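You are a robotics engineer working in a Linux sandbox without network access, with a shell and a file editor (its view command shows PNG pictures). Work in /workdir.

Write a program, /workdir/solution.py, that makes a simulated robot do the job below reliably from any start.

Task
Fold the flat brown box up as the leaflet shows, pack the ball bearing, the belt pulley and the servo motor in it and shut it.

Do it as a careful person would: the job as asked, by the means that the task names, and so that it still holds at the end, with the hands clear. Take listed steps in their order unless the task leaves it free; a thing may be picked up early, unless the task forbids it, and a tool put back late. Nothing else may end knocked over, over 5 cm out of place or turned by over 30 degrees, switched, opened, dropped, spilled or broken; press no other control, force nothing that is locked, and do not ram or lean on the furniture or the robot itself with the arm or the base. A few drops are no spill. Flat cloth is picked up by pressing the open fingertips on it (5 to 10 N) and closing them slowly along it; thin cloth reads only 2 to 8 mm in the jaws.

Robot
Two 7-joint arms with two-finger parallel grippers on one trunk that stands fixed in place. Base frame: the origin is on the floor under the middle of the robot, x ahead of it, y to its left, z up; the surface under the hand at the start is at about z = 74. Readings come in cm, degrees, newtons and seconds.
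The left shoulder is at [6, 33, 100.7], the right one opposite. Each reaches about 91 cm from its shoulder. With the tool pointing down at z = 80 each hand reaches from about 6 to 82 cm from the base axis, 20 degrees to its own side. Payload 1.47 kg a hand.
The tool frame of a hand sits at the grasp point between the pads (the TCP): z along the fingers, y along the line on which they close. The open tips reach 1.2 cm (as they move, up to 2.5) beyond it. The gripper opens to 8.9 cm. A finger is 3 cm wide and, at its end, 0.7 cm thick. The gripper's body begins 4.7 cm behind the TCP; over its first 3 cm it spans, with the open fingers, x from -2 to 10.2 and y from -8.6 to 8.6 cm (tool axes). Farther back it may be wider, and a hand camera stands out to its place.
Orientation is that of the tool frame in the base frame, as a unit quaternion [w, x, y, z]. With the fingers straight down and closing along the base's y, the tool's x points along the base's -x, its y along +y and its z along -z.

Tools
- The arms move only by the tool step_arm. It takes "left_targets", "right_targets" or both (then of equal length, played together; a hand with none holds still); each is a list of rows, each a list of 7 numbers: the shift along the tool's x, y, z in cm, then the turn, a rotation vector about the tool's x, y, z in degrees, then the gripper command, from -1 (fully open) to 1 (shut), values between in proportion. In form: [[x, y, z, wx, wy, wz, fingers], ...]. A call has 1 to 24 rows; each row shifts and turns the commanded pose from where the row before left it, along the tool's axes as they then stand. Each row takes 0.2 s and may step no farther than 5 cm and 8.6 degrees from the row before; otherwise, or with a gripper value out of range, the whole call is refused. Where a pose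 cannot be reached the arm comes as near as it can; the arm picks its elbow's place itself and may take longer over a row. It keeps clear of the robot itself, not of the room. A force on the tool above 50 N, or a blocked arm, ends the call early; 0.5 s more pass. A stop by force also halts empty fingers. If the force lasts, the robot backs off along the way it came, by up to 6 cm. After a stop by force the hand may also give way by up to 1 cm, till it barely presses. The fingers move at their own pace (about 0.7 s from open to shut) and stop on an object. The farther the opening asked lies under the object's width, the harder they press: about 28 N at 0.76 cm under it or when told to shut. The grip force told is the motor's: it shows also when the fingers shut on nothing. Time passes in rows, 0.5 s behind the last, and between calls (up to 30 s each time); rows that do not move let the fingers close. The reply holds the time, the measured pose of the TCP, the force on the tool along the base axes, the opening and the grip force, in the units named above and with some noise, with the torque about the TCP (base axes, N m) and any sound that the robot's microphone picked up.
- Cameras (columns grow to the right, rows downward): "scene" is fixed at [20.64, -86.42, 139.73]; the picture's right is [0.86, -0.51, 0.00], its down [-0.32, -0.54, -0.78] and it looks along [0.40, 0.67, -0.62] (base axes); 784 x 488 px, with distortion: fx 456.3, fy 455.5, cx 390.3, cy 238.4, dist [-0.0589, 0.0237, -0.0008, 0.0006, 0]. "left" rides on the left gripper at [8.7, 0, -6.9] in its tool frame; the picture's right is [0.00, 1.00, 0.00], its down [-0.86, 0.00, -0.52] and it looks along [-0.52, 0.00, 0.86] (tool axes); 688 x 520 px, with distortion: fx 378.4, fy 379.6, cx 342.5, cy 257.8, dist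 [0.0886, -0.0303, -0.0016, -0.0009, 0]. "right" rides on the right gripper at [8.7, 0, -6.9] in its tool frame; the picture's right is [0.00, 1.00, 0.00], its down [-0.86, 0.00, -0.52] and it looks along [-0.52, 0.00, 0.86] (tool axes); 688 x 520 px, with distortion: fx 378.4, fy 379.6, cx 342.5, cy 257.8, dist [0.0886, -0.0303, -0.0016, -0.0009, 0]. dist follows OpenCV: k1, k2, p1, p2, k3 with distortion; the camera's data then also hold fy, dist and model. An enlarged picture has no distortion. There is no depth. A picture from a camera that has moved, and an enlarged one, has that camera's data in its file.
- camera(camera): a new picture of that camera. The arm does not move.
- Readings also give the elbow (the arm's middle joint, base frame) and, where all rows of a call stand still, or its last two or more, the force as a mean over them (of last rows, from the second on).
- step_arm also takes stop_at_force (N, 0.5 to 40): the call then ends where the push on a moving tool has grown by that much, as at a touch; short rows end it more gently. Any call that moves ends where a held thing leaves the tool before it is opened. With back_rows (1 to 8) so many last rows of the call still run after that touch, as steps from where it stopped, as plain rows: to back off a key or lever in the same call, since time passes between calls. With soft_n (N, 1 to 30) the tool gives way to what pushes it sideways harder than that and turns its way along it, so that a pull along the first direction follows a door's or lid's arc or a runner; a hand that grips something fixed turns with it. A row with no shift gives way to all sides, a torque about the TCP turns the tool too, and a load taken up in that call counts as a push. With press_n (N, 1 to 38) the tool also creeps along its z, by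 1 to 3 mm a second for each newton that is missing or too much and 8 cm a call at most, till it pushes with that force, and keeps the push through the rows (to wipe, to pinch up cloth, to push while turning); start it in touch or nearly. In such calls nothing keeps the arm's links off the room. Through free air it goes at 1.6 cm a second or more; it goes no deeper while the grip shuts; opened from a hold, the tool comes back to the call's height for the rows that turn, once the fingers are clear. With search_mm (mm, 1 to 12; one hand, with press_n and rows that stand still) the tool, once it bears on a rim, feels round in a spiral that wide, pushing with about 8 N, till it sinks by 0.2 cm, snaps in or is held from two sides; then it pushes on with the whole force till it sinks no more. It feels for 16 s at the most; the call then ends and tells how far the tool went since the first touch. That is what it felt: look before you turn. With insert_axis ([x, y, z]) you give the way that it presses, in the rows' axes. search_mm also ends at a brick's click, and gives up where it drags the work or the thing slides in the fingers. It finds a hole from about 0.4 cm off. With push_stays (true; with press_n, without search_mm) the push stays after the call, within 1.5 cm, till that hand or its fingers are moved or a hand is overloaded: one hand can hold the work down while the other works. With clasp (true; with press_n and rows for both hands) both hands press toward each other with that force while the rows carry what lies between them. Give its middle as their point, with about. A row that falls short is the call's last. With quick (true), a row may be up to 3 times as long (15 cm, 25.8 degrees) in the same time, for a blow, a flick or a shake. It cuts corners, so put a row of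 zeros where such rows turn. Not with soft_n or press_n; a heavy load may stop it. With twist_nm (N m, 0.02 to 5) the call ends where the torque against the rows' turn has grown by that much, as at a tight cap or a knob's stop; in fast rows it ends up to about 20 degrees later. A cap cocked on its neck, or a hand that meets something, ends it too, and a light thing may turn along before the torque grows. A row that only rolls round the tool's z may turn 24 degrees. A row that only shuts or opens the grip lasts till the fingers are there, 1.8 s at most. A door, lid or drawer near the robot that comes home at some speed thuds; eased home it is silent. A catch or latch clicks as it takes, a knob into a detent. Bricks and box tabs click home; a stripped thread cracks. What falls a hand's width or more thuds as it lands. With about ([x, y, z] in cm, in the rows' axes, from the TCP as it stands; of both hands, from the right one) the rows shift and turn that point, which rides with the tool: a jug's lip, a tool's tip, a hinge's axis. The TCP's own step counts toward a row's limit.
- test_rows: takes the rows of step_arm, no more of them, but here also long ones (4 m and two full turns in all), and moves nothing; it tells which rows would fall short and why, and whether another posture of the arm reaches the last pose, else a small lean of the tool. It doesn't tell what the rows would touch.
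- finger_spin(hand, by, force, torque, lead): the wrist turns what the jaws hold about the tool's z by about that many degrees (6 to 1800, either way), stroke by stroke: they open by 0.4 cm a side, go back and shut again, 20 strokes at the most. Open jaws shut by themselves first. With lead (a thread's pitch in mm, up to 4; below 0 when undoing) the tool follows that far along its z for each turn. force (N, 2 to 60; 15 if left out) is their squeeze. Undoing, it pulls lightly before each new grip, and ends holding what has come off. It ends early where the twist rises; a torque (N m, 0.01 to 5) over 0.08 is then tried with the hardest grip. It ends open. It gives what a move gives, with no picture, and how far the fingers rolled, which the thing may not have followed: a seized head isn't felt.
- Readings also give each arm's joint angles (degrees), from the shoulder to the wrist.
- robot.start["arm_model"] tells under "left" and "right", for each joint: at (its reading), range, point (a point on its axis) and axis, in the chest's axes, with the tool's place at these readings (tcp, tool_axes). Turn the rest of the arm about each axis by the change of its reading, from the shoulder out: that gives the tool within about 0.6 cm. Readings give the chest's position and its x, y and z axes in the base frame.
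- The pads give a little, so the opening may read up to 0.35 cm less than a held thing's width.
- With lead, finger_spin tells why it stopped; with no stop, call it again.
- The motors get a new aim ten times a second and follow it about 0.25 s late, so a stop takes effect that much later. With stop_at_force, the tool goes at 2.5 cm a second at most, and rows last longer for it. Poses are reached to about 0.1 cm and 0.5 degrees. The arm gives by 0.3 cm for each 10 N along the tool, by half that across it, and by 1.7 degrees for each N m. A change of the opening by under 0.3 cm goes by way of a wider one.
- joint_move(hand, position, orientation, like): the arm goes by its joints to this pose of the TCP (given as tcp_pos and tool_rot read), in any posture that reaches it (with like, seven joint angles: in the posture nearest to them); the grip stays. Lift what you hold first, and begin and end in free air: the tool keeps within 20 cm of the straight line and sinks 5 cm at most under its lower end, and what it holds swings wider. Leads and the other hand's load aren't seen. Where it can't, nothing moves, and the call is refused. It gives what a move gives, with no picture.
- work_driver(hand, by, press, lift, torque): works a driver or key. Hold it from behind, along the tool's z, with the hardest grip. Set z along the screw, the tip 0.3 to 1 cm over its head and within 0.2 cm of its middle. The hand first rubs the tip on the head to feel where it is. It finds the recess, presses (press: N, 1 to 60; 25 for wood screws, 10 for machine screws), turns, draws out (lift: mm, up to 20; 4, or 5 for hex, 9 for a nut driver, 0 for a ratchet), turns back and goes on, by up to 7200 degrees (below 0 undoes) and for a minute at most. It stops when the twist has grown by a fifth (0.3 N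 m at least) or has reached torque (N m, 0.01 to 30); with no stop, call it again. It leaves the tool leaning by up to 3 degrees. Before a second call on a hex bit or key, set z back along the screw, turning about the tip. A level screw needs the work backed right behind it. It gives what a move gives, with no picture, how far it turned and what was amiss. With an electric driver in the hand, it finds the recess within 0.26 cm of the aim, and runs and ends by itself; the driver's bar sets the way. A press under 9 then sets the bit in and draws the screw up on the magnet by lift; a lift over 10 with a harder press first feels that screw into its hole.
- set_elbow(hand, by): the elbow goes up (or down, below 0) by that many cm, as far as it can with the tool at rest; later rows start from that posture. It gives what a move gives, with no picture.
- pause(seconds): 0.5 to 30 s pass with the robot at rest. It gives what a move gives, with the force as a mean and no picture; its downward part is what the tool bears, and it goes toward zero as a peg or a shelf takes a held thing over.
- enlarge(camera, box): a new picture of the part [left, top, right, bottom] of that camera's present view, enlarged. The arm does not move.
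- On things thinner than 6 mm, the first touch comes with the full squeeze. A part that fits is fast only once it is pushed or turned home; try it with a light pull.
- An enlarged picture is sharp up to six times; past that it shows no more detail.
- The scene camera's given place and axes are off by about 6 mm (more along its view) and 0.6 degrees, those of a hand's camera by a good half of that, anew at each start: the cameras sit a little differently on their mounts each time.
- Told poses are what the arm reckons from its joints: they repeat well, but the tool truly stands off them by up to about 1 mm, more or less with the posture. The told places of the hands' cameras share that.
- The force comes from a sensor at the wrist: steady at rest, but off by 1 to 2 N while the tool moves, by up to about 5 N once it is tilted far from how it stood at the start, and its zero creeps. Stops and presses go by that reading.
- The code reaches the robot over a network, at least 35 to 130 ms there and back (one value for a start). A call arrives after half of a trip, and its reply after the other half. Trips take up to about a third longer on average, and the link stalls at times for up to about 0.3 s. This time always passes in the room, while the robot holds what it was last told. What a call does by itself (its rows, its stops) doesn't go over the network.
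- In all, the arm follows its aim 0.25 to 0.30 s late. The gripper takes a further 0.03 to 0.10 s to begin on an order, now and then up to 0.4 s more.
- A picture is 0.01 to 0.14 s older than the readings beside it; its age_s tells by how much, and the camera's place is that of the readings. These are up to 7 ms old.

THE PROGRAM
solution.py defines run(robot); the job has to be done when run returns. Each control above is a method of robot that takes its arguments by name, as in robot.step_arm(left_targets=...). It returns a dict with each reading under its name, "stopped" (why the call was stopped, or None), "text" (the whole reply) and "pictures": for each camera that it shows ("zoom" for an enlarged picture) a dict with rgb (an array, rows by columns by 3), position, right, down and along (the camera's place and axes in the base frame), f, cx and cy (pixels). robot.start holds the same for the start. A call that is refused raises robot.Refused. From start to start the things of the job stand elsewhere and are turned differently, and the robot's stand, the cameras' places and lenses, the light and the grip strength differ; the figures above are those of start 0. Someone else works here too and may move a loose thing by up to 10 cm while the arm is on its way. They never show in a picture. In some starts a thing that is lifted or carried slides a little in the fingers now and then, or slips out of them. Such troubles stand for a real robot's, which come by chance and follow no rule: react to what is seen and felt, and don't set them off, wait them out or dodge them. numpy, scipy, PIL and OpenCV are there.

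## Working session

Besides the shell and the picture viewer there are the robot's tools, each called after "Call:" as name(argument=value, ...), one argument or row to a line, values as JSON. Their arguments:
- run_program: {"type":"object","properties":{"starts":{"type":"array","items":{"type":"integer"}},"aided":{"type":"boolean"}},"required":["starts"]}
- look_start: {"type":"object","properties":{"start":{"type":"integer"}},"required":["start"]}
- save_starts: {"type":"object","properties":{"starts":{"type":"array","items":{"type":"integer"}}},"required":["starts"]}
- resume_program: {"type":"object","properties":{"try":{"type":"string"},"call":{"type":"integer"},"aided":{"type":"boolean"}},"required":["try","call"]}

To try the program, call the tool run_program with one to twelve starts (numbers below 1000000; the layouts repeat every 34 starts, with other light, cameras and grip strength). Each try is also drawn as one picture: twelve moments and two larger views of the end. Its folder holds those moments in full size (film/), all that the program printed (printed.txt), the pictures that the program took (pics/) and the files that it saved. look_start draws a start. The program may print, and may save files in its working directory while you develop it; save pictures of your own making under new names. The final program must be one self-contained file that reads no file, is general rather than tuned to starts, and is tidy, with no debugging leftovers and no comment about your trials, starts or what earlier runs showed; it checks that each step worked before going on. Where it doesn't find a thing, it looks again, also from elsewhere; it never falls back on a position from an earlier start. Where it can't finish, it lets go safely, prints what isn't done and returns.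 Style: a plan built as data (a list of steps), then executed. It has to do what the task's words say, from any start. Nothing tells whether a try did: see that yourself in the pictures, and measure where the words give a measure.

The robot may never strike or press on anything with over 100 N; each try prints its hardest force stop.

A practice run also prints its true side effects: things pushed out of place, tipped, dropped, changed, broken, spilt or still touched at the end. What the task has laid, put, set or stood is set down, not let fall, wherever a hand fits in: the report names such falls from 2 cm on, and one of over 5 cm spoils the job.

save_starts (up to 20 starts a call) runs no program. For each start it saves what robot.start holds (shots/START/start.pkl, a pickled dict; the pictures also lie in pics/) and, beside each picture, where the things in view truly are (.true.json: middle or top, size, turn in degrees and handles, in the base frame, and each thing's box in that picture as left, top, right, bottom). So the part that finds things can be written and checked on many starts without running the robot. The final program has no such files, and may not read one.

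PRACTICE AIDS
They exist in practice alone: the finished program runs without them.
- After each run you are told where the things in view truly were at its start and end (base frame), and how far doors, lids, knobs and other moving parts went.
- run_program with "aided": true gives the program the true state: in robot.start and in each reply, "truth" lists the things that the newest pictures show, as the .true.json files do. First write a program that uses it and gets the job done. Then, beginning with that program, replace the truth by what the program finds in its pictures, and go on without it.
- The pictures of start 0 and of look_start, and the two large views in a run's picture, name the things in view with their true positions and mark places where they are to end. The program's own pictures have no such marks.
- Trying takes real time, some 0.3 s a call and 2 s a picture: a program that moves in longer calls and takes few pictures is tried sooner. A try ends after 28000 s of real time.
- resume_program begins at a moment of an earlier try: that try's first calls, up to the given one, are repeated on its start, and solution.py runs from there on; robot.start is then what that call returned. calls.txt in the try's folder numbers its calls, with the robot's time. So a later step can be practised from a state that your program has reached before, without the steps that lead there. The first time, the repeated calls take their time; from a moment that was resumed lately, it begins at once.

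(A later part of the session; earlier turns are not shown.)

```bash
cd /workdir; cat src/b_sight.py
```

```text
# The blank, in its own frame: x across it, y from the middle of the floor toward the front wall.
CARD = 0.3
HALF_X, HALF_Y, WALL = 10.15, 8.65, 5.32
EAR_Y = 8.33
SIDES = {-1: "near", 1: "far"}
ENDS = {-1: "back", 1: "front"}


def both_ways(half):
    return half + [(-x, y) for x, y in reversed(half)]


def cut_blank():
    """Each panel's parent and outline. The outline's last and first corner lie on its crease."""
    panels = {
        "floor": (None, both_ways([(HALF_X, -HALF_Y), (HALF_X, 8.75)])),
        "front wall": ("floor", both_ways([(10.25, 8.75), (10.25, 14.05)])),
        "wall top": ("front wall", both_ways([(9.9, 14.05), (9.9, 14.75)])),
        "inner wall": ("wall top", both_ways([(9.85, 14.75), (9.53, 19.82)])),
        "back wall": ("floor", both_ways([(10.15, -HALF_Y), (10.15, -13.96)])),
        "lid": ("back wall", both_ways([(9.68, -13.96), (9.68, -30.24)])),
        "flap": ("lid", both_ways([(9.25, -30.24), (8.05, -34.7)]))}
    for side, name in SIDES.items():
        wing = [(9.68, -14.5), (11.05, -15.05), (12.55, -16.4), (14.18, -19.3), (14.18, -27.85), (9.68, -29.65)]
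        wall = [(HALF_X, -EAR_Y), (HALF_X + WALL, -EAR_Y), (HALF_X + WALL, EAR_Y), (HALF_X, EAR_Y)]
        ear = [(10.4, EAR_Y), (10.4, 14.32), (14.3, 14.32), (15.28, 12.3), (15.28, EAR_Y)]
        panels[f"{name} wing"] = "lid", [(side * x, y) for x, y in wing]
        panels[f"{name} side"] = "floor", [(side * x, y) for x, y in wall]
        for end, place in ENDS.items():
            panels[f"{name} {place} ear"] = f"{name} side", [(side * x, end * y) for x, y in ear]
    return {name: hinged(parent, np.array([(x, y, CARD / 2) for x, y in outline])) for name, (parent, outline) in panels.items()}


def hinged(parent, outline):
    """A panel with the axis about which it folds up."""
    axis = outline[0] - outline[-1]
    return parent, outline, axis * np.sign(np.cross(axis, outline[1] - outline[0])[2])


def rim_weights(corners):
    own, following = np.eye(corners), np.roll(np.eye(corners), -1, 0)
    rim = np.linspace(0.92 * own + 0.08 * following, 0.08 * own + 0.92 * following, RIM_COUNT, axis=1).reshape(-1, corners)
    return rim, 0.9 * rim + 0.1 / corners


PANELS = cut_blank()
RIM_COUNT = 10
RIM = {name: rim_weights(len(outline)) for name, (_, outline, _) in PANELS.items()}
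Rim = namedtuple("Rim", "index normals ends share")


class Box:
    """Where the box stands, and by how much each panel is folded up."""

    def __init__(self, x, y, yaw, folds=()):
        self.origin, self.yaw, self.rot = np.array([x, y, TABLE]), yaw, turn(UP, yaw)
        self.folds = {**dict.fromkeys(PANELS, 0.0), **dict(folds)}

    def world(self, points):
        return self.origin + np.asarray(points, float) @ self.rot.T

    def local(self, points):
        return (np.asarray(points, float) - self.origin) @ self.rot

    def aim(self, point, rot, opening=0.0):
        return Aim(self.world(point), self.rot @ rot, opening)

    def folded(self, folds):
        return Box(*self.origin[:2], self.yaw, {**self.folds, **folds})

    def slabs(self):
        """Each panel's outline as it stands, once on either face of the card."""
        frames, slabs = {None: (self.rot, self.origin)}, {}
        for name, (parent, outline, axis) in PANELS.items():
            fold, (rot, shift) = turn(axis, self.folds[name]), frames[parent]
            frames[name] = rot, shift = rot @ fold, rot @ (outline[0] - fold @ outline[0]) + shift
            slabs[name] = (outline + [[CARD / 2 * UP], [-CARD / 2 * UP]]) @ rot.T + shift
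        return slabs


class Grid:
    """A raster on the table: rows run along x, columns along y."""

    def __init__(self, low, high, cell):
        self.low, self.cell = np.array(low, float), cell
        x, y = np.meshgrid(*(np.arange(first, last, cell) for first, last in zip(low, high)), indexing="ij")
        self.points = np.stack([x, y, np.full_like(x, TABLE)], -1)

    def peak(self, scores):
        index = np.unravel_index(np.argmax(scores), scores.shape)
        return self.points[index], scores[index]


DESK = Grid((10, -75), (96, 52), 0.5)
CAMERA_PLACE, CAMERA_AXIS = np.array([8.7, 0, -6.9]), np.array([-0.52, 0, 0.86])  # in the tool's axes
MOUNT_DOUBT = np.array([0.35, 0.35, 0.35, 0.35, 0.35, 0.35])  # cm and degrees by which a camera may sit off its told place
FINGER_IN_VIEW = np.array([(0.19, 0.6), (0.29, 0.6), (0.5, 0.9), (0.5, 1), (0.23, 1), (0.17, 0.72)])


class Camera:
    """What is known of a hand's camera: how it sits on its mount, and in what colour it shows the table's wood."""

    def __init__(self):
        self.mount, self.wood, self.calibrated = np.zeros(6), None, False


class View:
    """An undistorted picture from a hand's camera, taken with the jaws wide open.

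    `tint` holds how red, how yellow and how light each pixel is, measured from the wood; `card` runs from -1 (no) to 1 (yes)."""

    def __init__(self, picture, camera):
        self.told, self.mount = picture, camera.mount
        self.lens = np.array([[picture["f"], 0, picture["cx"]], [0, picture["fy"], picture["cy"]], [0, 0, 1]])
        height, width = picture["rgb"].shape[:2]
        clear = np.ones((height, width), np.float32)
        for side in (-1, 1):
            cv2.fillPoly(clear, [np.int32((FINGER_IN_VIEW * [side, 1] + [0.5, 0]) * [width, height])], 0)
        rgb, clear = (cv2.undistort(layer, self.lens, np.array(picture["dist"], float)) for layer in (np.float32(picture["rgb"]), clear))
        self.clear = np.float32(cv2.erode(clear, np.ones((3, 3))) > 0.99)
        red, green, blue = cv2.split(np.log(cv2.GaussianBlur(rgb, (0, 0), 0.7) + 4))
        tint = np.dstack([red - green, green - blue, green])
        if camera.wood is None:
            light = tint[(self.clear > 0) & (green > np.median(green))]
            warm = light[light[:, 1] > np.percentile(light[:, 1], 80) - 0.12]
            camera.wood = np.median(warm[warm[:, 2] > np.percentile(warm[:, 2], 75)], 0)
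        self.tint = tint - camera.wood
        self.card = np.clip(np.minimum(self.tint[..., 0] / 0.04 - 1, 2 * (self.tint[..., 2] + 1.9)), -1, 1) * self.clear

    def eye(self, mount=None):
        """Place and axes of the camera, corrected by a shift and a turn in its own axes."""
        mount = self.mount if mount is None else mount
        axes = np.array([self.told[key] for key in ("right", "down", "along")], float).T
        return self.told["position"] + axes @ mount[:3], axes @ cv2.Rodrigues(np.radians(mount[3:]))[0]

    def project(self, points, mount=None):
        """Column and row at which points show."""
        position, axes = self.eye(mount)
        rays = (points - position) @ axes @ self.lens.T
        return rays[..., :2] / np.maximum(rays[..., 2:], 0.1)

    def from_above(self, layer, grid, height=0.0):
        """One of the picture's layers, laid onto a level plane over the table."""
        return sample(layer, self.project(grid.points + height * UP))

    def silhouette(self, box):
        return painted([self.project(slab) for slab in box.slabs().values()], self.card.shape)


def sample(layer, pixels):
    return cv2.remap(layer, np.float32(pixels), None, cv2.INTER_LINEAR)


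def painted(shapes, size):
    """A mask of convex shapes."""
    mask = np.zeros(size, np.uint8)
    for corners in shapes:
        cv2.fillConvexPoly(mask, cv2.convexHull(np.int32(np.round(corners.reshape(-1, 2) * 16))), 1, shift=4)
    return mask


def bare_table(views):
    """Where the raster shows wood or card, rather than the floor, paper or other things."""
    votes = 0
    for view in views:
        _, yellowness, lightness = cv2.split(cv2.blur(view.tint, (5, 5)))
        warm = (yellowness > -0.05) & (lightness > -0.55)
        votes = votes + view.from_above(np.where(warm, view.clear, -view.clear), DESK)
    _, labels, sizes, _ = cv2.connectedComponentsWithStats(np.uint8(votes > 0), connectivity=4)
    return labels == 1 + np.argmax(sizes[1:, cv2.CC_STAT_AREA])


def locate(views, box, yaws):
    """Searches the whole table for the shape that the box, as it is folded, covers in the pictures."""
    cards, half = [view.from_above(view.card, DESK) for view in views], 100

    def agreement(view, card, slabs):
        eye = view.eye()[0]
        shadows = [eye + (slab - eye) * (eye[2] - TABLE) / (eye[2] - slab[..., 2:]) for slab in slabs]
        shape = painted([(shadow - box.origin)[..., 1::-1] / DESK.cell + half for shadow in shadows], (2 * half + 1,) * 2)
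        return cv2.filter2D(card, -1, np.float32(2.0 * shape - cv2.dilate(shape, np.ones((9, 9)))), borderType=cv2.BORDER_CONSTANT)

    found = []
    for yaw in yaws:
        slabs = Box(*box.origin[:2], yaw, box.folds).slabs().values()
        at, score = DESK.peak(sum(agreement(view, card, slabs) for view, card in zip(views, cards)))
        found.append((score, *at[:2], yaw))
    return Box(*max(found)[1:], box.folds)


def scan_folds(views, box, expected):
    """Tries each panel in question at all angles. Where the pictures can't tell, it keeps to the expected one."""
    def merit(box):
        covered = sum(cv2.mean(view.card, mask)[0] * cv2.countNonZero(mask) for view in views for mask in [view.silhouette(box)])
        return covered - 3 * sum(abs(box.folds[name] - angle) for name, angle in expected.items())

    def scanned(box, names):
        for name in names:
            box = max((box.folded({name: angle}) for angle in (box.folds[name], *range(-12, 115, 6))), key=merit)
        return box

    names = [name for name in PANELS if name in expected]
    return scanned(max(scanned(box.folded(expected), names), scanned(box, names[::-1]), key=merit), names)


def rim_points(box):
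    """Points along the edges of all panels, on either face, and for each a point a little further inside its panel."""
    slabs = box.slabs()
    points, inner = (np.concatenate([RIM[name][layer] @ slabs[name] for name in PANELS], 1) for layer in (0, 1))
    return points, inner.mean(0)


def measure_rim(view, box, reach):
    """Follows the box's outline in a picture. Returns which rim points show, their normals, and where the card truly ends."""
    points, inner = rim_points(box)
    pixels = view.project(points)
    along = np.gradient(pixels.mean(0).reshape(-1, RIM_COUNT, 2), axis=1).reshape(-1, 2)
    normals = along[:, ::-1] * [1, -1] / (np.linalg.norm(along, axis=1, keepdims=True) + 1e-9)
    normals *= np.sign(np.sum(normals * (pixels.mean(0) - view.project(inner)), 1, keepdims=True))
    face = np.argmax(np.sum(pixels * normals, -1), 0)
    pixels = pixels[face, np.arange(len(face))]
    across = pixels[:, None] + np.arange(-reach, reach + 1)[:, None] * normals[:, None]
    card, clear, model = (sample(np.float32(layer), across) for layer in (view.card, view.clear, view.silhouette(box)))
    shown = (clear.min(1) > 0.99) & (model[:, reach + 2:].max(1) < 0.5) & (model[:, :reach - 1].min(1) > 0.5)
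    found = shown & (card[:, :2].mean(1) > 0.3) & (card[:, -2:].mean(1) < -0.3)
    ends = np.sum(pixels * normals, 1) + card.sum(1) / 2
    return Rim((face[found], np.flatnonzero(found)), normals[found], ends[found], found.sum() / max(shown.sum(), 1))


def adjust(views, box, calibrate=False):
    """Fits the box's pose and folds to its outline in the pictures, and if asked the camera's mount as well."""
    names, mount = list(PANELS)[1:], views[0].mount
    start = state = np.array([*box.origin[:2], box.yaw, *(box.folds[name] for name in names), *mount])
    play = [6 if box.folds[name] else 2 if name.endswith(" ear") else 0.3 for name in names]
    doubt = np.array([10, 10, 20, *play, *MOUNT_DOUBT * (1 if calibrate else 1e-3)])

    def boxed(state):
        return Box(*state[:3], zip(names, state[3:-6]))

    def misses(state, rims):
        points = rim_points(boxed(state))[0]
        return np.concatenate([np.sum(view.project(points[rim.index], state[-6:]) * rim.normals, 1) - rim.ends
                               for view, rim in zip(views, rims)])

    for reach in (10, 10, 7, 5, 5):
        rims = [measure_rim(view, boxed(state), reach) for view in views]
        miss = misses(state, rims)
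        slopes = np.stack([misses(state + 0.01 * step, rims) - miss for step in np.diag(doubt)], 1) / 0.01
        weighted = slopes.T * 0.2 / (1 + (4 * miss / reach) ** 2)
        state = state - doubt * np.linalg.solve(weighted @ slopes + np.eye(len(state)), weighted @ miss + (state - start) / doubt)
        mount[:] = state[-6:]
    return boxed(state), np.mean([measure_rim(view, boxed(state), 10).share for view in views]) * (len(miss) > 30)


def find_box(views, box, expected, spread):
    """Fits the box to the pictures, within `spread` degrees of its last heading. Also tells what share of its outline agrees."""
    standing = {name: angle for name, angle in box.folds.items() if abs(angle) > 10}
    placed, _ = adjust(views, locate(views, box.folded(expected), box.yaw + np.arange(-spread, spread + 1, 2.0)))
    return adjust(views, scan_folds(views, Box(*placed.origin[:2], placed.yaw, standing), {**standing, **expected}))


Part = namedtuple("Part", "at yaw seen", defaults=[True])
PART_TOP, PART_CELL = 1.8, 0.2
PATCH_X, PATCH_Y = np.mgrid[-20:21, -20:21] * PART_CELL


def ring(inner, outer):
    return abs(np.hypot(PATCH_X, PATCH_Y) - (inner + outer) / 2) <= (outer - inner) / 2


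def block(half_width, low, high):
    return (abs(PATCH_X) <= half_width) & (PATCH_Y >= low) & (PATCH_Y <= high)


# How each part looks from above: patches in its own axes, the colour of each, and how much it counts.
LOOKS = {"ball bearing": [(ring(1.3, 1.95), "red", 1), (ring(0, 1.2), "no red", 1), (ring(2.1, 2.9), "no red", 1)],
         "belt pulley": [(ring(0, 0.3), "hole", 0.3), (ring(0.6, 2.1), "grey", 2), (ring(2.4, 3.2), "no grey", 2)],
         "servo motor": [(block(1.9, -2.1, 1.5), "blue or grey", 1), (block(1.9, 0.5, 1.5), "blue", 1.5), (block(1.5, -1.5, 0.3), "grey", 0.1),
                         (block(2.9, -2.9, 2.3) & ~block(2.1, -2.1, 1.5) & ~block(2.9, 0.5, 1.1), "warm", 1)]}


def colours(view, grid):
    """The share that each colour has in each cell of a raster at the height of the parts' tops."""
    redness, yellowness, lightness = cv2.split(view.from_above(view.tint, grid, PART_TOP))
    red, blue, cold, hole = (np.clip(0.5 + excess, 0, 1) for excess in (
        (redness - 0.3) / 0.2, (-0.38 - yellowness) / 0.15, (-0.075 - yellowness) / 0.05,
        (cv2.medianBlur(cv2.blur(lightness, (5, 5)), 5) - lightness - 0.2) / 0.3))
    grey = cold * (1 - blue) * (1 - red) * (lightness > -0.9)
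    layers = {"red": red, "no red": 1 - red, "blue": blue, "grey": grey, "no grey": 1 - grey, "blue or grey": blue + grey,
              "warm": (1 - cold) * (1 - red), "hole": hole}
    clear = view.from_above(view.clear, grid, PART_TOP)
    return {name: layer * clear for name, layer in layers.items()}


def best_match(layers, grid, name):
    """Where, and turned how, a part's look agrees best with the colours, and how well."""
    matches = []
    for yaw in range(0, 360, 5) if name == "servo motor" else [0]:
        agreement, spin = 1.0, cv2.getRotationMatrix2D((len(PATCH_X) // 2,) * 2, yaw, 1)
        for patch, colour, weight in LOOKS[name]:
            kernel = cv2.warpAffine(np.float32(patch), spin, patch.shape)
            agreement = agreement * np.maximum(cv2.filter2D(layers[colour], -1, kernel / kernel.sum()), 1e-3) ** weight
        at, score = grid.peak(agreement)
        matches.append((score, Part(at, yaw)))
    return max(matches, key=lambda match: match[0])


def find_parts(views, middle, radius):
    """The parts that show round a point in any of the pictures."""
    grid = Grid(np.subtract(middle[:2], radius), np.add(middle[:2], radius), PART_CELL)
    seen, parts = [colours(view, grid) for view in views], {}
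    for name in LOOKS:
        score, part = max((best_match(layers, grid, name) for layers in seen), key=lambda match: match[0])
        if score > 0.3:
            parts[name] = part
    return parts
```

```bash
cd /workdir; cat src/c_fold.py
```

```text
FLAT = 15  # degrees up to which a panel is too low for a finger to get under it
# The angle at which each panel comes to rest once it has been folded, and the least that will do.
FOLDED = {"near side": (73, 58), "far side": (73, 58), **{name: (80, 62) for name in PANELS if "ear" in name.split()},
          "front wall": (43, 32), "back wall": (26, 18), "near wing": (90, 72), "far wing": (90, 72), "flap": (55, 35)}


def stands(box, name):
    return box.folds[name] >= FOLDED[name][1]


def between(keys, counts):
    """Rows of numbers that run evenly from each key to the next."""
    keys = np.array(keys, float)
    return [first + share * (last - first) for first, last, count in zip(keys, keys[1:], counts)
            for share in np.linspace(0, 1, count + 1)[1:]]


def land(job, hand, point, rot, height=10):
    """Sets the shut fingers down on the card."""
    aim = job.box.aim([*point, CARD], rot)
    job.arms.travel(hand, aim.raised(1.0), height)
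    touched = job.arms.touch(hand, aim.raised(-0.9))
    if touched is None:
        raise Failed("the card isn't under the fingers")
    return touched


def hold(job, hand, point, rot, force, pull=(0, 0, 0), height=10):
    """Holds the card down, straining by `pull` against what the other hand is about to do."""
    land(job, hand, point, rot, height)
    job.arms.press(hand, force, job.box.rot @ pull)


def let_go(job, hand, opening=3.0):
    aim = job.arms.here(hand).opened(opening)
    job.arms.move({hand: [aim] * 3 + [aim.raised(9)]}, step=2.5, free=True)


def drag_blank(job):
    """Draws the flat blank toward the work place with one fingertip, which slips over it by about two fifths of the way."""
    box = job.box
    way = job.place.origin - box.origin
    way *= min(1.0, 12 / np.linalg.norm(way)) / 0.6
    start = np.array([0, -7, 0]) - 0.2 * way @ box.rot
    hand, idle = sorted(HANDS, key=lambda hand: np.linalg.norm(box.world(start) - SHOULDERS[hand]))
    azimuth = bearing_of(box.world(start) - SHOULDERS[hand]) - box.yaw
    rest(job, idle)
    touched = land(job, hand, start[:2], down(azimuth, 25, azimuth + 180))
    job.arms.press(hand, 8)
    job.arms.move({hand: touched.shifted(way)}, step=0.9, press_n=8, insert_axis=[float(v) for v in touched.rot.T @ -UP])
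    job.arms.rise(hand, 10)
    job.box = Box(*(box.origin + 0.6 * way)[:2], box.yaw, box.folds)


def stands_at(box, place):
    return np.linalg.norm(box.origin - place.origin) < 2.0 and abs(box.yaw - place.yaw) < 5


def on_the_way(box, place):
    """Poses in short steps from where the box stands to a place."""
    count = int(max(np.linalg.norm(place.origin - box.origin), abs(place.yaw - box.yaw) / 2)) + 2
    return [Box(*row, box.folds) for row in np.linspace([*box.origin[:2], box.yaw], [*place.origin[:2], place.yaw], count)]


def carry_box(job, side, place):
    """Takes a raised side between the jaws and slides the box by it."""
    lean = turn([0, 1, 0], side * np.clip(77 - job.box.folds[f"{SIDES[side]} side"], 0, 15))
    poses = on_the_way(job.box, place)
    path = min(([pose.aim([side * HALF_X, 0, CARD / 2] + lean @ [0, -3, WALL - 2.0], lean @ down(yaw)) for pose in poses]
                for yaw in (-90, 90)), key=lambda path: max(abs(wrist_bend("right", aim)) for aim in path))
    job.arms.travel("right", path[0].opened(5), job.headroom)
    job.arms.move({"right": path[:1] * 4})
    if not 0.1 < job.arms.width("right") < 0.8:
        raise Failed("the side isn't between the jaws")
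    job.arms.move({"right": path})
    job.box = poses[-1]
    let_go(job, "right", 4)


class Crease:
    """A crease that lies on the table, with the panel beyond it, as met by the narrow side of the shut fingers."""

    def __init__(self, box, hinge, outward, length, yaw=None):
        self.box, self.hinge, self.out, self.length = box, np.array([*hinge, 0.0]), heading(outward), length
        self.along, self.rot = heading(outward + 90), down(outward if yaw is None else yaw)

    def aim(self, out, height, along=0.0):
        return self.box.aim(self.hinge + (out + PAD) * self.out + along * self.along + height * UP, self.rot)

    def out_of(self, aim):
        return (self.box.local(aim.tip) - self.hinge) @ self.out - PAD

    def on_panel(self, angle, overlap, along=0.0):
        """The fingers against the outside of the panel, reaching `overlap` down from its edge."""
        c, s = np.cos(np.radians(angle)), np.sin(np.radians(angle))
        if angle <= 90:
            return self.aim(self.length * c + CARD / 2 * s, max(0.2, CARD / 2 * (1 - c) + self.length * s - overlap), along)
        return self.aim((self.length - overlap) * c + CARD / 2 * s, CARD / 2 * (1 - c) + (self.length - overlap) * s, along)


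def feel_edge(job, hand, crease):
    """Finds a flat panel's edge by touch and corrects the crease's place. Returns the height at which to push on it."""
    arms, edge = job.arms, crease.length
    arms.travel(hand, crease.aim(edge + 0.8, 0.6), 3)
    on_table = arms.touch(hand, crease.aim(edge + 0.8, -0.4))
    table = on_table.tip[2] - TABLE if on_table else -0.05
    arms.move({hand: [crease.aim(edge + 0.8, table + 0.3), crease.aim(edge + 0.8, table + 0.1)]})
    touched = arms.touch(hand, crease.aim(edge - 0.8, table + 0.1), force=4, step=0.1)
    if touched is None:
        raise Failed("the edge of the card isn't there")
    crease.hinge += (crease.out_of(touched) - edge) * crease.out
    if not on_table:  # the panel overhangs the table, and the fingers may reach lower
        arms.move({hand: crease.aim(edge + 0.25, 0.2)})
        on_table = arms.touch(hand, crease.aim(edge + 0.25, -0.6))
        table = on_table.tip[2] - TABLE if on_table else -0.5
    return table


def lift_edge(job, hand, crease, push, top):
    """Pushes on the edge of a flat panel and carries it up by friction. Returns whether it came along."""
    arms, edge = job.arms, crease.length
    out = job.box.rot @ crease.out
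    table = feel_edge(job, hand, crease)
    sunk = table - 0.1 - 0.02 * push * out @ outward(hand, arms.here(hand))
    bite = push / 25
    arms.move({hand: [crease.aim(edge + 0.2, table + 0.05)] + [crease.aim(edge + 0.15, table - 0.08)] * 2
               + [crease.aim(edge - bite / 2, (table - 0.1 + sunk) / 2)] + [crease.aim(edge - bite, sunk)] * 3})
    bite += np.clip((push - arms.force(hand) @ out) / 20, 0, 0.6)
    arms.move({hand: [crease.aim(edge - bite, sunk)] * 3})
    for first in range(0, top, 12):
        angles = np.radians(first + np.array([4, 8, 12, 12, 12]))
        arms.move({hand: [crease.aim((edge - bite) * np.cos(a), sunk + (edge - bite) * np.sin(a)) for a in angles]})
        felt = arms.force(hand) @ (out * np.cos(angles[-1]) + UP * np.sin(angles[-1]))
        if felt < 2.5:
            break
        bite += np.clip((push - np.linalg.norm(arms.force(hand))) / 20, -0.3, 0.3) - 0.08
    high = arms.here(hand).tip[2] - TABLE
    arms.move({hand: [crease.aim(edge + 1.1, high), crease.aim(edge + 1.1, 0.3)]}, step=1.0, free=True)
    return felt >= 2.5


def start_fold(job, hand, crease, push, top=48):
    """Gives a flat panel a first bend, so that a finger fits under its edge."""
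    if not any(lift_edge(job, hand, crease, push * share, top) for share in (1.0, 1.15, 0.85)):
        raise Failed("the panel didn't come up")


def sweep(job, hand, crease, peak, slide=0.0):
    """Pushes a lifted panel over to `peak` degrees, sliding along it away from the other hand, and lets it come back."""
    out = job.box.rot @ crease.out
    path = [crease.on_panel(a, np.interp(a, [10, 60], [0.7, 1.2]), np.interp(a, [60, 120], [0, slide]))
            .shifted(-np.interp(a, [35, 75], [0.7, 0]) * out) for a in np.linspace(10, peak, 22)]
    job.arms.move({hand: [path[0].shifted(gap * out) for gap in (0.9, 0.5, 0.2)] + path + path[-1:]})
    back = [crease.on_panel(a, 1.2, slide) for a in np.arange(min(peak, 180) - 13, 60, -15)]
    job.arms.move({hand: back + [back[-1].raised(7)]}, free=True)


Roles = namedtuple("Roles", "worker holder crease slide point rot")


def roles_for_side(box, side):
    """Which hand folds a side and which holds the floor, so that both reach and the arms stay apart; None if they can't."""
    way, choices = 0 if side > 0 else 180, []
    for worker, holder, flip in (("right", "left", 1), ("left", "right", -1)):
        azimuth = bearing_of(box.world([side * 16, 0, 0]) - SHOULDERS[worker]) - box.yaw
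        crease = Crease(box, [side * HALF_X, 0], way, WALL, azimuth + np.clip((way - azimuth + 180) % 360 - 180, -160, 160))
        roles = Roles(worker, holder, crease, -5 * side * flip, (-0.25 - 1.25 * side, 2.5 * flip), down(20 * flip, 20, 110 * flip))
        holding = box.aim([*roles.point, 0], roles.rot)
        working = crease.aim(WALL + 0.8, 0), crease.on_panel(153, 1.2, roles.slide)
        gap = min(arm_gap({worker: aim, holder: holding}) for aim in working)
        if gap > 12 and in_reach(holder, holding) and all(in_reach(worker, aim) for aim in working):
            choices.append((min(gap, 14), worker == "right", roles))
    return max(choices)[2] if choices else None


def fold_side(job, side):
    arms, roles = job.arms, roles_for_side(job.box, side)
    if roles is None:
        raise Failed("the side is out of reach")
    if roles.holder == "right":
        arms.travel("right", job.box.aim([0, -14, 12], roles.rot))
    arms.travel(roles.worker, roles.crease.aim(WALL + 0.8, 3))
    hold(job, roles.holder, roles.point, roles.rot, 29, 0.5 * roles.crease.out)
    if job.box.folds[f"{SIDES[side]} side"] < FLAT:
        start_fold(job, roles.worker, roles.crease, 14)
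    sweep(job, roles.worker, roles.crease, 153, roles.slide)
    arms.rise(roles.holder, 10)


def fold_ear(job, hand, side, end):
    """Takes an ear by its top edge and rolls it round its crease, far enough for it to spring back to square."""
    arms, box, name = job.arms, job.box, f"{SIDES[side]} {ENDS[end]} ear"
    lean = turn([0, 1, 0], 5 * side)
    foot = np.array([side * HALF_X, end * EAR_Y, CARD / 2])

    def at(angle, opening=0.0, height=WALL - 1.7):
        roll = lean @ turn(UP, side * end * angle)
        return box.aim(foot + roll @ [0, end * 4.2, height], roll @ down(-90 * side * end), opening)

    if stands(box, name):
        return
    first = max(0.0, box.folds[name])
    arms.travel(hand, at(first, 5))
    arms.move({hand: [at(first)] * 4})
    if not 0.1 < arms.width(hand) < 0.8:
        raise Failed("the ear isn't between the jaws")
    arms.move({hand: [at(angle) for angle in np.linspace(first, 152, 20)] + [at(152)] * 2})
    arms.move({hand: [at(angle) for angle in np.linspace(152, 82, 10)] + [at(82, 2)] * 3 + [at(82, 2, 12)]}, step=2.5, free=True)


def fold_ears(job):
    job.arms.travel("right", job.box.aim([5, -14, 12], down(0)))
    hold(job, "left", [-3, 12.5], down(20, 25, 110), 10)
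    for side, end in ((1, 1), (1, -1), (-1, -1)):
        fold_ear(job, "right", side, end)
    hold(job, "right", [2, -5], down(0, 25, -90), 10)
    job.arms.rise("left", 10)
    fold_ear(job, "left", -1, 1)
    job.arms.rise("right", 12)


def lift_front(job):
    arms, box = job.arms, job.box
    arms.travel("left", box.aim([0, 21, 10], down(90)))
    hold(job, "right", [0, -3], down(0, 28, -90), 26, [0, 0.4, 0])
    if box.folds["front wall"] + box.folds["wall top"] < FLAT:
        start_fold(job, "left", Crease(box, [0, HALF_Y + WALL], 90, 5.74), 10.5, 60)
    sweep(job, "left", Crease(box, [0, HALF_Y], 90, 11.05), 116)
    arms.rise("right", 11)


# The ways of the finger that rolls the front over and tucks it in: rows to get there, its tip's x, y and z, the opening, lean and yaw.
ROLL_WAY = [(0, -4.9, 18.0, 5.2, 8.6, 0, 90), (2, -4.9, 16.0, 5.2, 8.6, 0, 90), (5, -4.9, 12.3, 7.4, 8.6, 20, 90),
            (6, -4.9, 7.0, 8.2, 8.6, 28, 90), (3, -2.5, 7.0, 8.2, 8.6, 28, 90), (3, -2.4, 5.3, 7.3, 8.6, 25, 90),
            (3, -2.5, 4.2, 6.3, 8.6, 23, 90), (4, -2.9, 3.8, 5.25, 8.6, 22, 90), (3, -5.5, 3.7, 5.2, 8.6, 22, 90),
            (6, -5.5, 3.3, 5.1, 8.6, 24, 45), (6, -5.5, 3.55, 4.9, 8.6, 25, 0), (6, -5.5, 3.6, 4.8, 6.2, 30, 0)]
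# A front that has sprung back from an earlier roll is bent like a hook, and has to be met lower down.
HOOK_WAY = [(0, -4.9, 14.0, 5.1, 8.6, 22, 90), (8, -4.9, 6.5, 5.3, 8.6, 22, 90), (3, -2.4, 5.3, 5.2, 8.6, 22, 90),
            (3, -2.4, 3.8, 4.7, 8.6, 22, 90), (3, -5.5, 3.7, 4.6, 8.6, 22, 90), (6, -5.5, 3.6, 4.2, 8.6, 22, 45),
            (6, -5.5, 4.2, 3.8, 8.6, 21, 0), (6, -5.5, 4.2, 3.8, 5.5, 28, 0)]
TUCK_WAY = [ROLL_WAY[-1], (2, -5.5, 4.0, 4.0, 5.8, 30, 0), (2, -5.5, 4.75, 3.1, 4.85, 28, 0), (2, -5.5, 5.45, 2.3, 3.85, 21, 0),
            (2, -5.5, 5.95, 1.6, 3.1, 12, 0), (2, -5.5, 6.45, 0.7, 2.5, 0, 0)]


def fingertip_at(box, x, y, z, opening, lean, yaw):
    rot = down(yaw, lean, yaw + 90)
    return box.aim([x, y + PAD * np.sin(np.radians(yaw)), z] - rot[:, 1] * opening / 2, rot, opening)


def follow(job, way, limit=np.inf):
    """Leads the left hand along a way. Stops where the card bears it up harder than `limit`, and returns whether it got through."""
    for (_, *last), (count, *following) in zip(way, way[1:]):
        job.arms.move({"left": [fingertip_at(job.box, *row) for row in between([last, following], [count])]})
        if job.arms.force("left")[2] > limit:
            return False
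    return True


def tuck_inner_wall(job):
    """Turns the inner wall down between the jaws. A finger that curls under the load is lifted and set on anew."""
    for limit in (13, 16, 19):
        if follow(job, TUCK_WAY, limit):
            return
        start = fingertip_at(job.box, *TUCK_WAY[0][1:])
        job.arms.move({"left": [start, start.raised(0.5)]}, step=0.8, swing=5)
    raise Failed("the inner wall doesn't go down")


def latch_front(job):
    """Pinches the double wall, rocks it and presses on its top till both tabs have clicked."""
    arms, latched = job.arms, job.arms.clicks + 2

    def astride(lean, opening=0.0, height=0.7, y=8.2, x=-5.5):
        return job.box.aim([x, y, height], down(0, lean, 90), opening)

    arms.move({"left": [astride(0, 1.5, 0.6, 8.0)] * 2 + [astride(0)] * 4})
    if arms.width("left") > 3.2:
        raise Failed("the double wall doesn't close")
    for _ in range(3):
        if arms.clicks < latched:
            arms.move({"left": [astride(lean, 0, 0.7 + lean / 30) for lean in (3, 6, 9, 12, 12)]})
            arms.move({"left": [astride(lean) for lean in (8, 4, 0, -4, -4, 0, 0)]})
    arms.move({"left": [astride(0, 3)] * 3 + [astride(0, 3, 7.5)] + [astride(0, 0, 7.5)] * 2}, free=True)
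    for x, force in ((-5, 8), (4, 8), (-5, 18), (4, 18)):
        if arms.clicks < latched:
            arms.move({"left": astride(0, 0, 7.5, x=x)})
            arms.touch("left", astride(0, 0, 4.5, x=x), force=force)
            arms.rise("left", 2)
    arms.rise("left", 6)
    job.latched = arms.clicks >= latched


def roll_front(job):
    """One finger rolls the front wall over the ears while the other keeps the near side upright, then backs the wall."""
    arms, box = job.arms, job.box
    far_side = box.aim([HALF_X, -2, 2.2], down(-90))
    arms.travel("right", far_side.opened(5).shifted(box.rot @ [0.7, 0, 0]))
    arms.move({"right": [far_side] * 5})
    way = HOOK_WAY if box.folds["wall top"] + box.folds["inner wall"] > 70 else ROLL_WAY
    arms.travel("left", fingertip_at(box, *way[0][1:]), 13)
    follow(job, way)
    tuck_inner_wall(job)
    latch_front(job)
    let_go(job, "right")


def raise_back(job, push=10):
    """Creases the back wall: the lid is held down, and the tray is tipped up by its front wall while pushed onto that crease."""
    arms, box = job.arms, job.box
    first, reach = box.folds["back wall"] + box.folds["lid"], 2 * HALF_Y + CARD

    def at(angle, reach):
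        return box.aim([0, PAD - HALF_Y, 0] + turn([1, 0, 0], angle) @ [0, reach, 2.0], down(90))

    arms.travel("left", at(first, reach + 2).raised(6))
    hold(job, "right", [0, -27], down(0, 30, -90), 20, [0, 0.3, 0])
    arms.move({"left": [at(first, reach + 2), at(first, reach + 1)]}, step=2.0)
    touched = arms.touch("left", at(first, reach - 1.5), force=4)
    if touched is None:
        raise Failed("the front wall isn't there")
    reach += (touched.tip - at(first, reach).tip) @ box.rot @ turn([1, 0, 0], first)[:, 1] - 0.3
    for angles in np.array_split(np.linspace(first, 88, 24), 8):
        arms.move({"left": [at(angle, reach) for angle in (*angles, angles[-1], angles[-1])]})
        reach += np.clip((np.linalg.norm(arms.force("left")) - push) / 25, -0.3, 0.05)
    arms.move({"left": [at(angle, reach) for angle in np.linspace(88, 30, 14)] + [at(30, reach + 1), at(30, reach + 2)]}, free=True)


# For each panel on the lid: its crease's middle, the way out from it and its length; how hard to push, how far to fold and slide.
LID_PANELS = {"near wing": (([-9.68, -21.5], 180, 4.42), 13, 185, 4.5),
              "flap": (([0, -30.24], -90, 4.46), 15, 115, 0),
              "far wing": (([9.68, -21.5], 0, 4.42), 13, 185, -4.5)}


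def crease_lid(job):
    arms, box = job.arms, job.box
    if not stands(box, "back wall"):
        raise_back(job)
    else:
        rest(job, "right")
    land(job, "left", [0, -18.5], down(20, 30, 115), 16)
    arms.rise("right", 8)
    for name, (place, push, peak, slide) in LID_PANELS.items():
        if not stands(box, name):
            crease = Crease(box, *place)
            round_holder = [box.aim([-15, -38, 12], down(0))] if name == "near wing" else []
            for aim in round_holder + [crease.aim(crease.length + 0.8, 3)]:
                arms.travel("right", aim)
            arms.press("left", 28, box.rot @ crease.out * 0.45)
            if box.folds[name] < FLAT:
                start_fold(job, "right", crease, push)
            sweep(job, "right", crease, peak, slide)
            arms.press("left", 28)
            for aim in round_holder:
                arms.travel("right", aim)
    arms.rise("right", 10)
    arms.rise("left", 10, step=0.8)


def level_tray(job):
    """The lid can just balance the tipped-up tray; a stroke along the front wall's way brings that down."""
    job.arms.travel("left", job.box.aim([0, 3.9, 16], down(90)), 16)
    job.arms.move({"left": [job.box.aim(point, down(90)) for point in ([0, 3.9, 13], [0, 6.2, 9.5], [0, 7.5, 7.5])]},
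                  step=0.6, free=True, stop_at_force=8)


def shut_lid(job):
    arms, box = job.arms, job.box
    hinge = np.array([0, -HALF_Y, 5.46])

    def on_lid(back, lid, reach):
        swung = turn([1, 0, 0], -back - lid)
        point = [0, -HALF_Y, CARD / 2] + turn([1, 0, 0], -back) @ [0, -5.31, 0] + swung @ [0, -reach, -CARD / 2]
        rot = down(-90, 35, -90)
        side = 1 if back + lid < 145 else -1
        return box.aim(point + side * PAD * (rot[:, 0] - swung[:, 1]), rot)

    def at_flap(slope):
        edge = hinge + turn([1, 0, 0], 26) @ [0, 16.28, 0] + turn([1, 0, 0], -slope) @ [0, 4.5, 0]
        return box.aim([0, edge[1] + 0.15 + PAD, max(6.0, edge[2] - 2.0)], down(90))

    stop = box.aim([0, 8.9, 5.7], down(90, 20, 90))
    arms.travel("left", stop.raised(0.8))
    arms.touch("left", stop.raised(-0.6))
    arms.press("left", 8)
    arms.travel("right", on_lid(14, 0, 12.7).shifted(box.rot @ [0, -6, 0]), 18)
    keys = [(14, 0, 12.7), (90, 0, 12.7), (90, 20, 12), (90, 48, 7), (90, 52, 7)]
    arms.move({"right": [on_lid(*row) for row in keys[:1] + between(keys, [14, 5, 8, 1])]})
    arms.rise("left", 3)
    arms.move({"left": box.aim([0, 14.5, 8.5], down(90))})
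    arms.move({"right": [on_lid(90, lid, 7) for lid in np.linspace(52, 64, 5)]})
    arms.move({"left": [at_flap(slope) for slope in np.linspace(15, 76, 12)]})
    arms.move({"right": [on_lid(90, lid, 7) for lid in np.linspace(64, 86, 9)]})
    arms.move({"left": [box.aim([0, 10.5, 6.6], down(90)), box.aim([0, 10.5, 11], down(90))]})
    arms.rise("right", 10)
    arms.travel("right", box.aim([0, -22, 16], down(-90)))
    arms.move({"left": [box.aim([0, 5.5, 11], down(90))]})
    arms.touch("left", box.aim([0, 5.5, 5.3], down(90)), force=12, step=0.4)
    arms.rise("left", 8)
```

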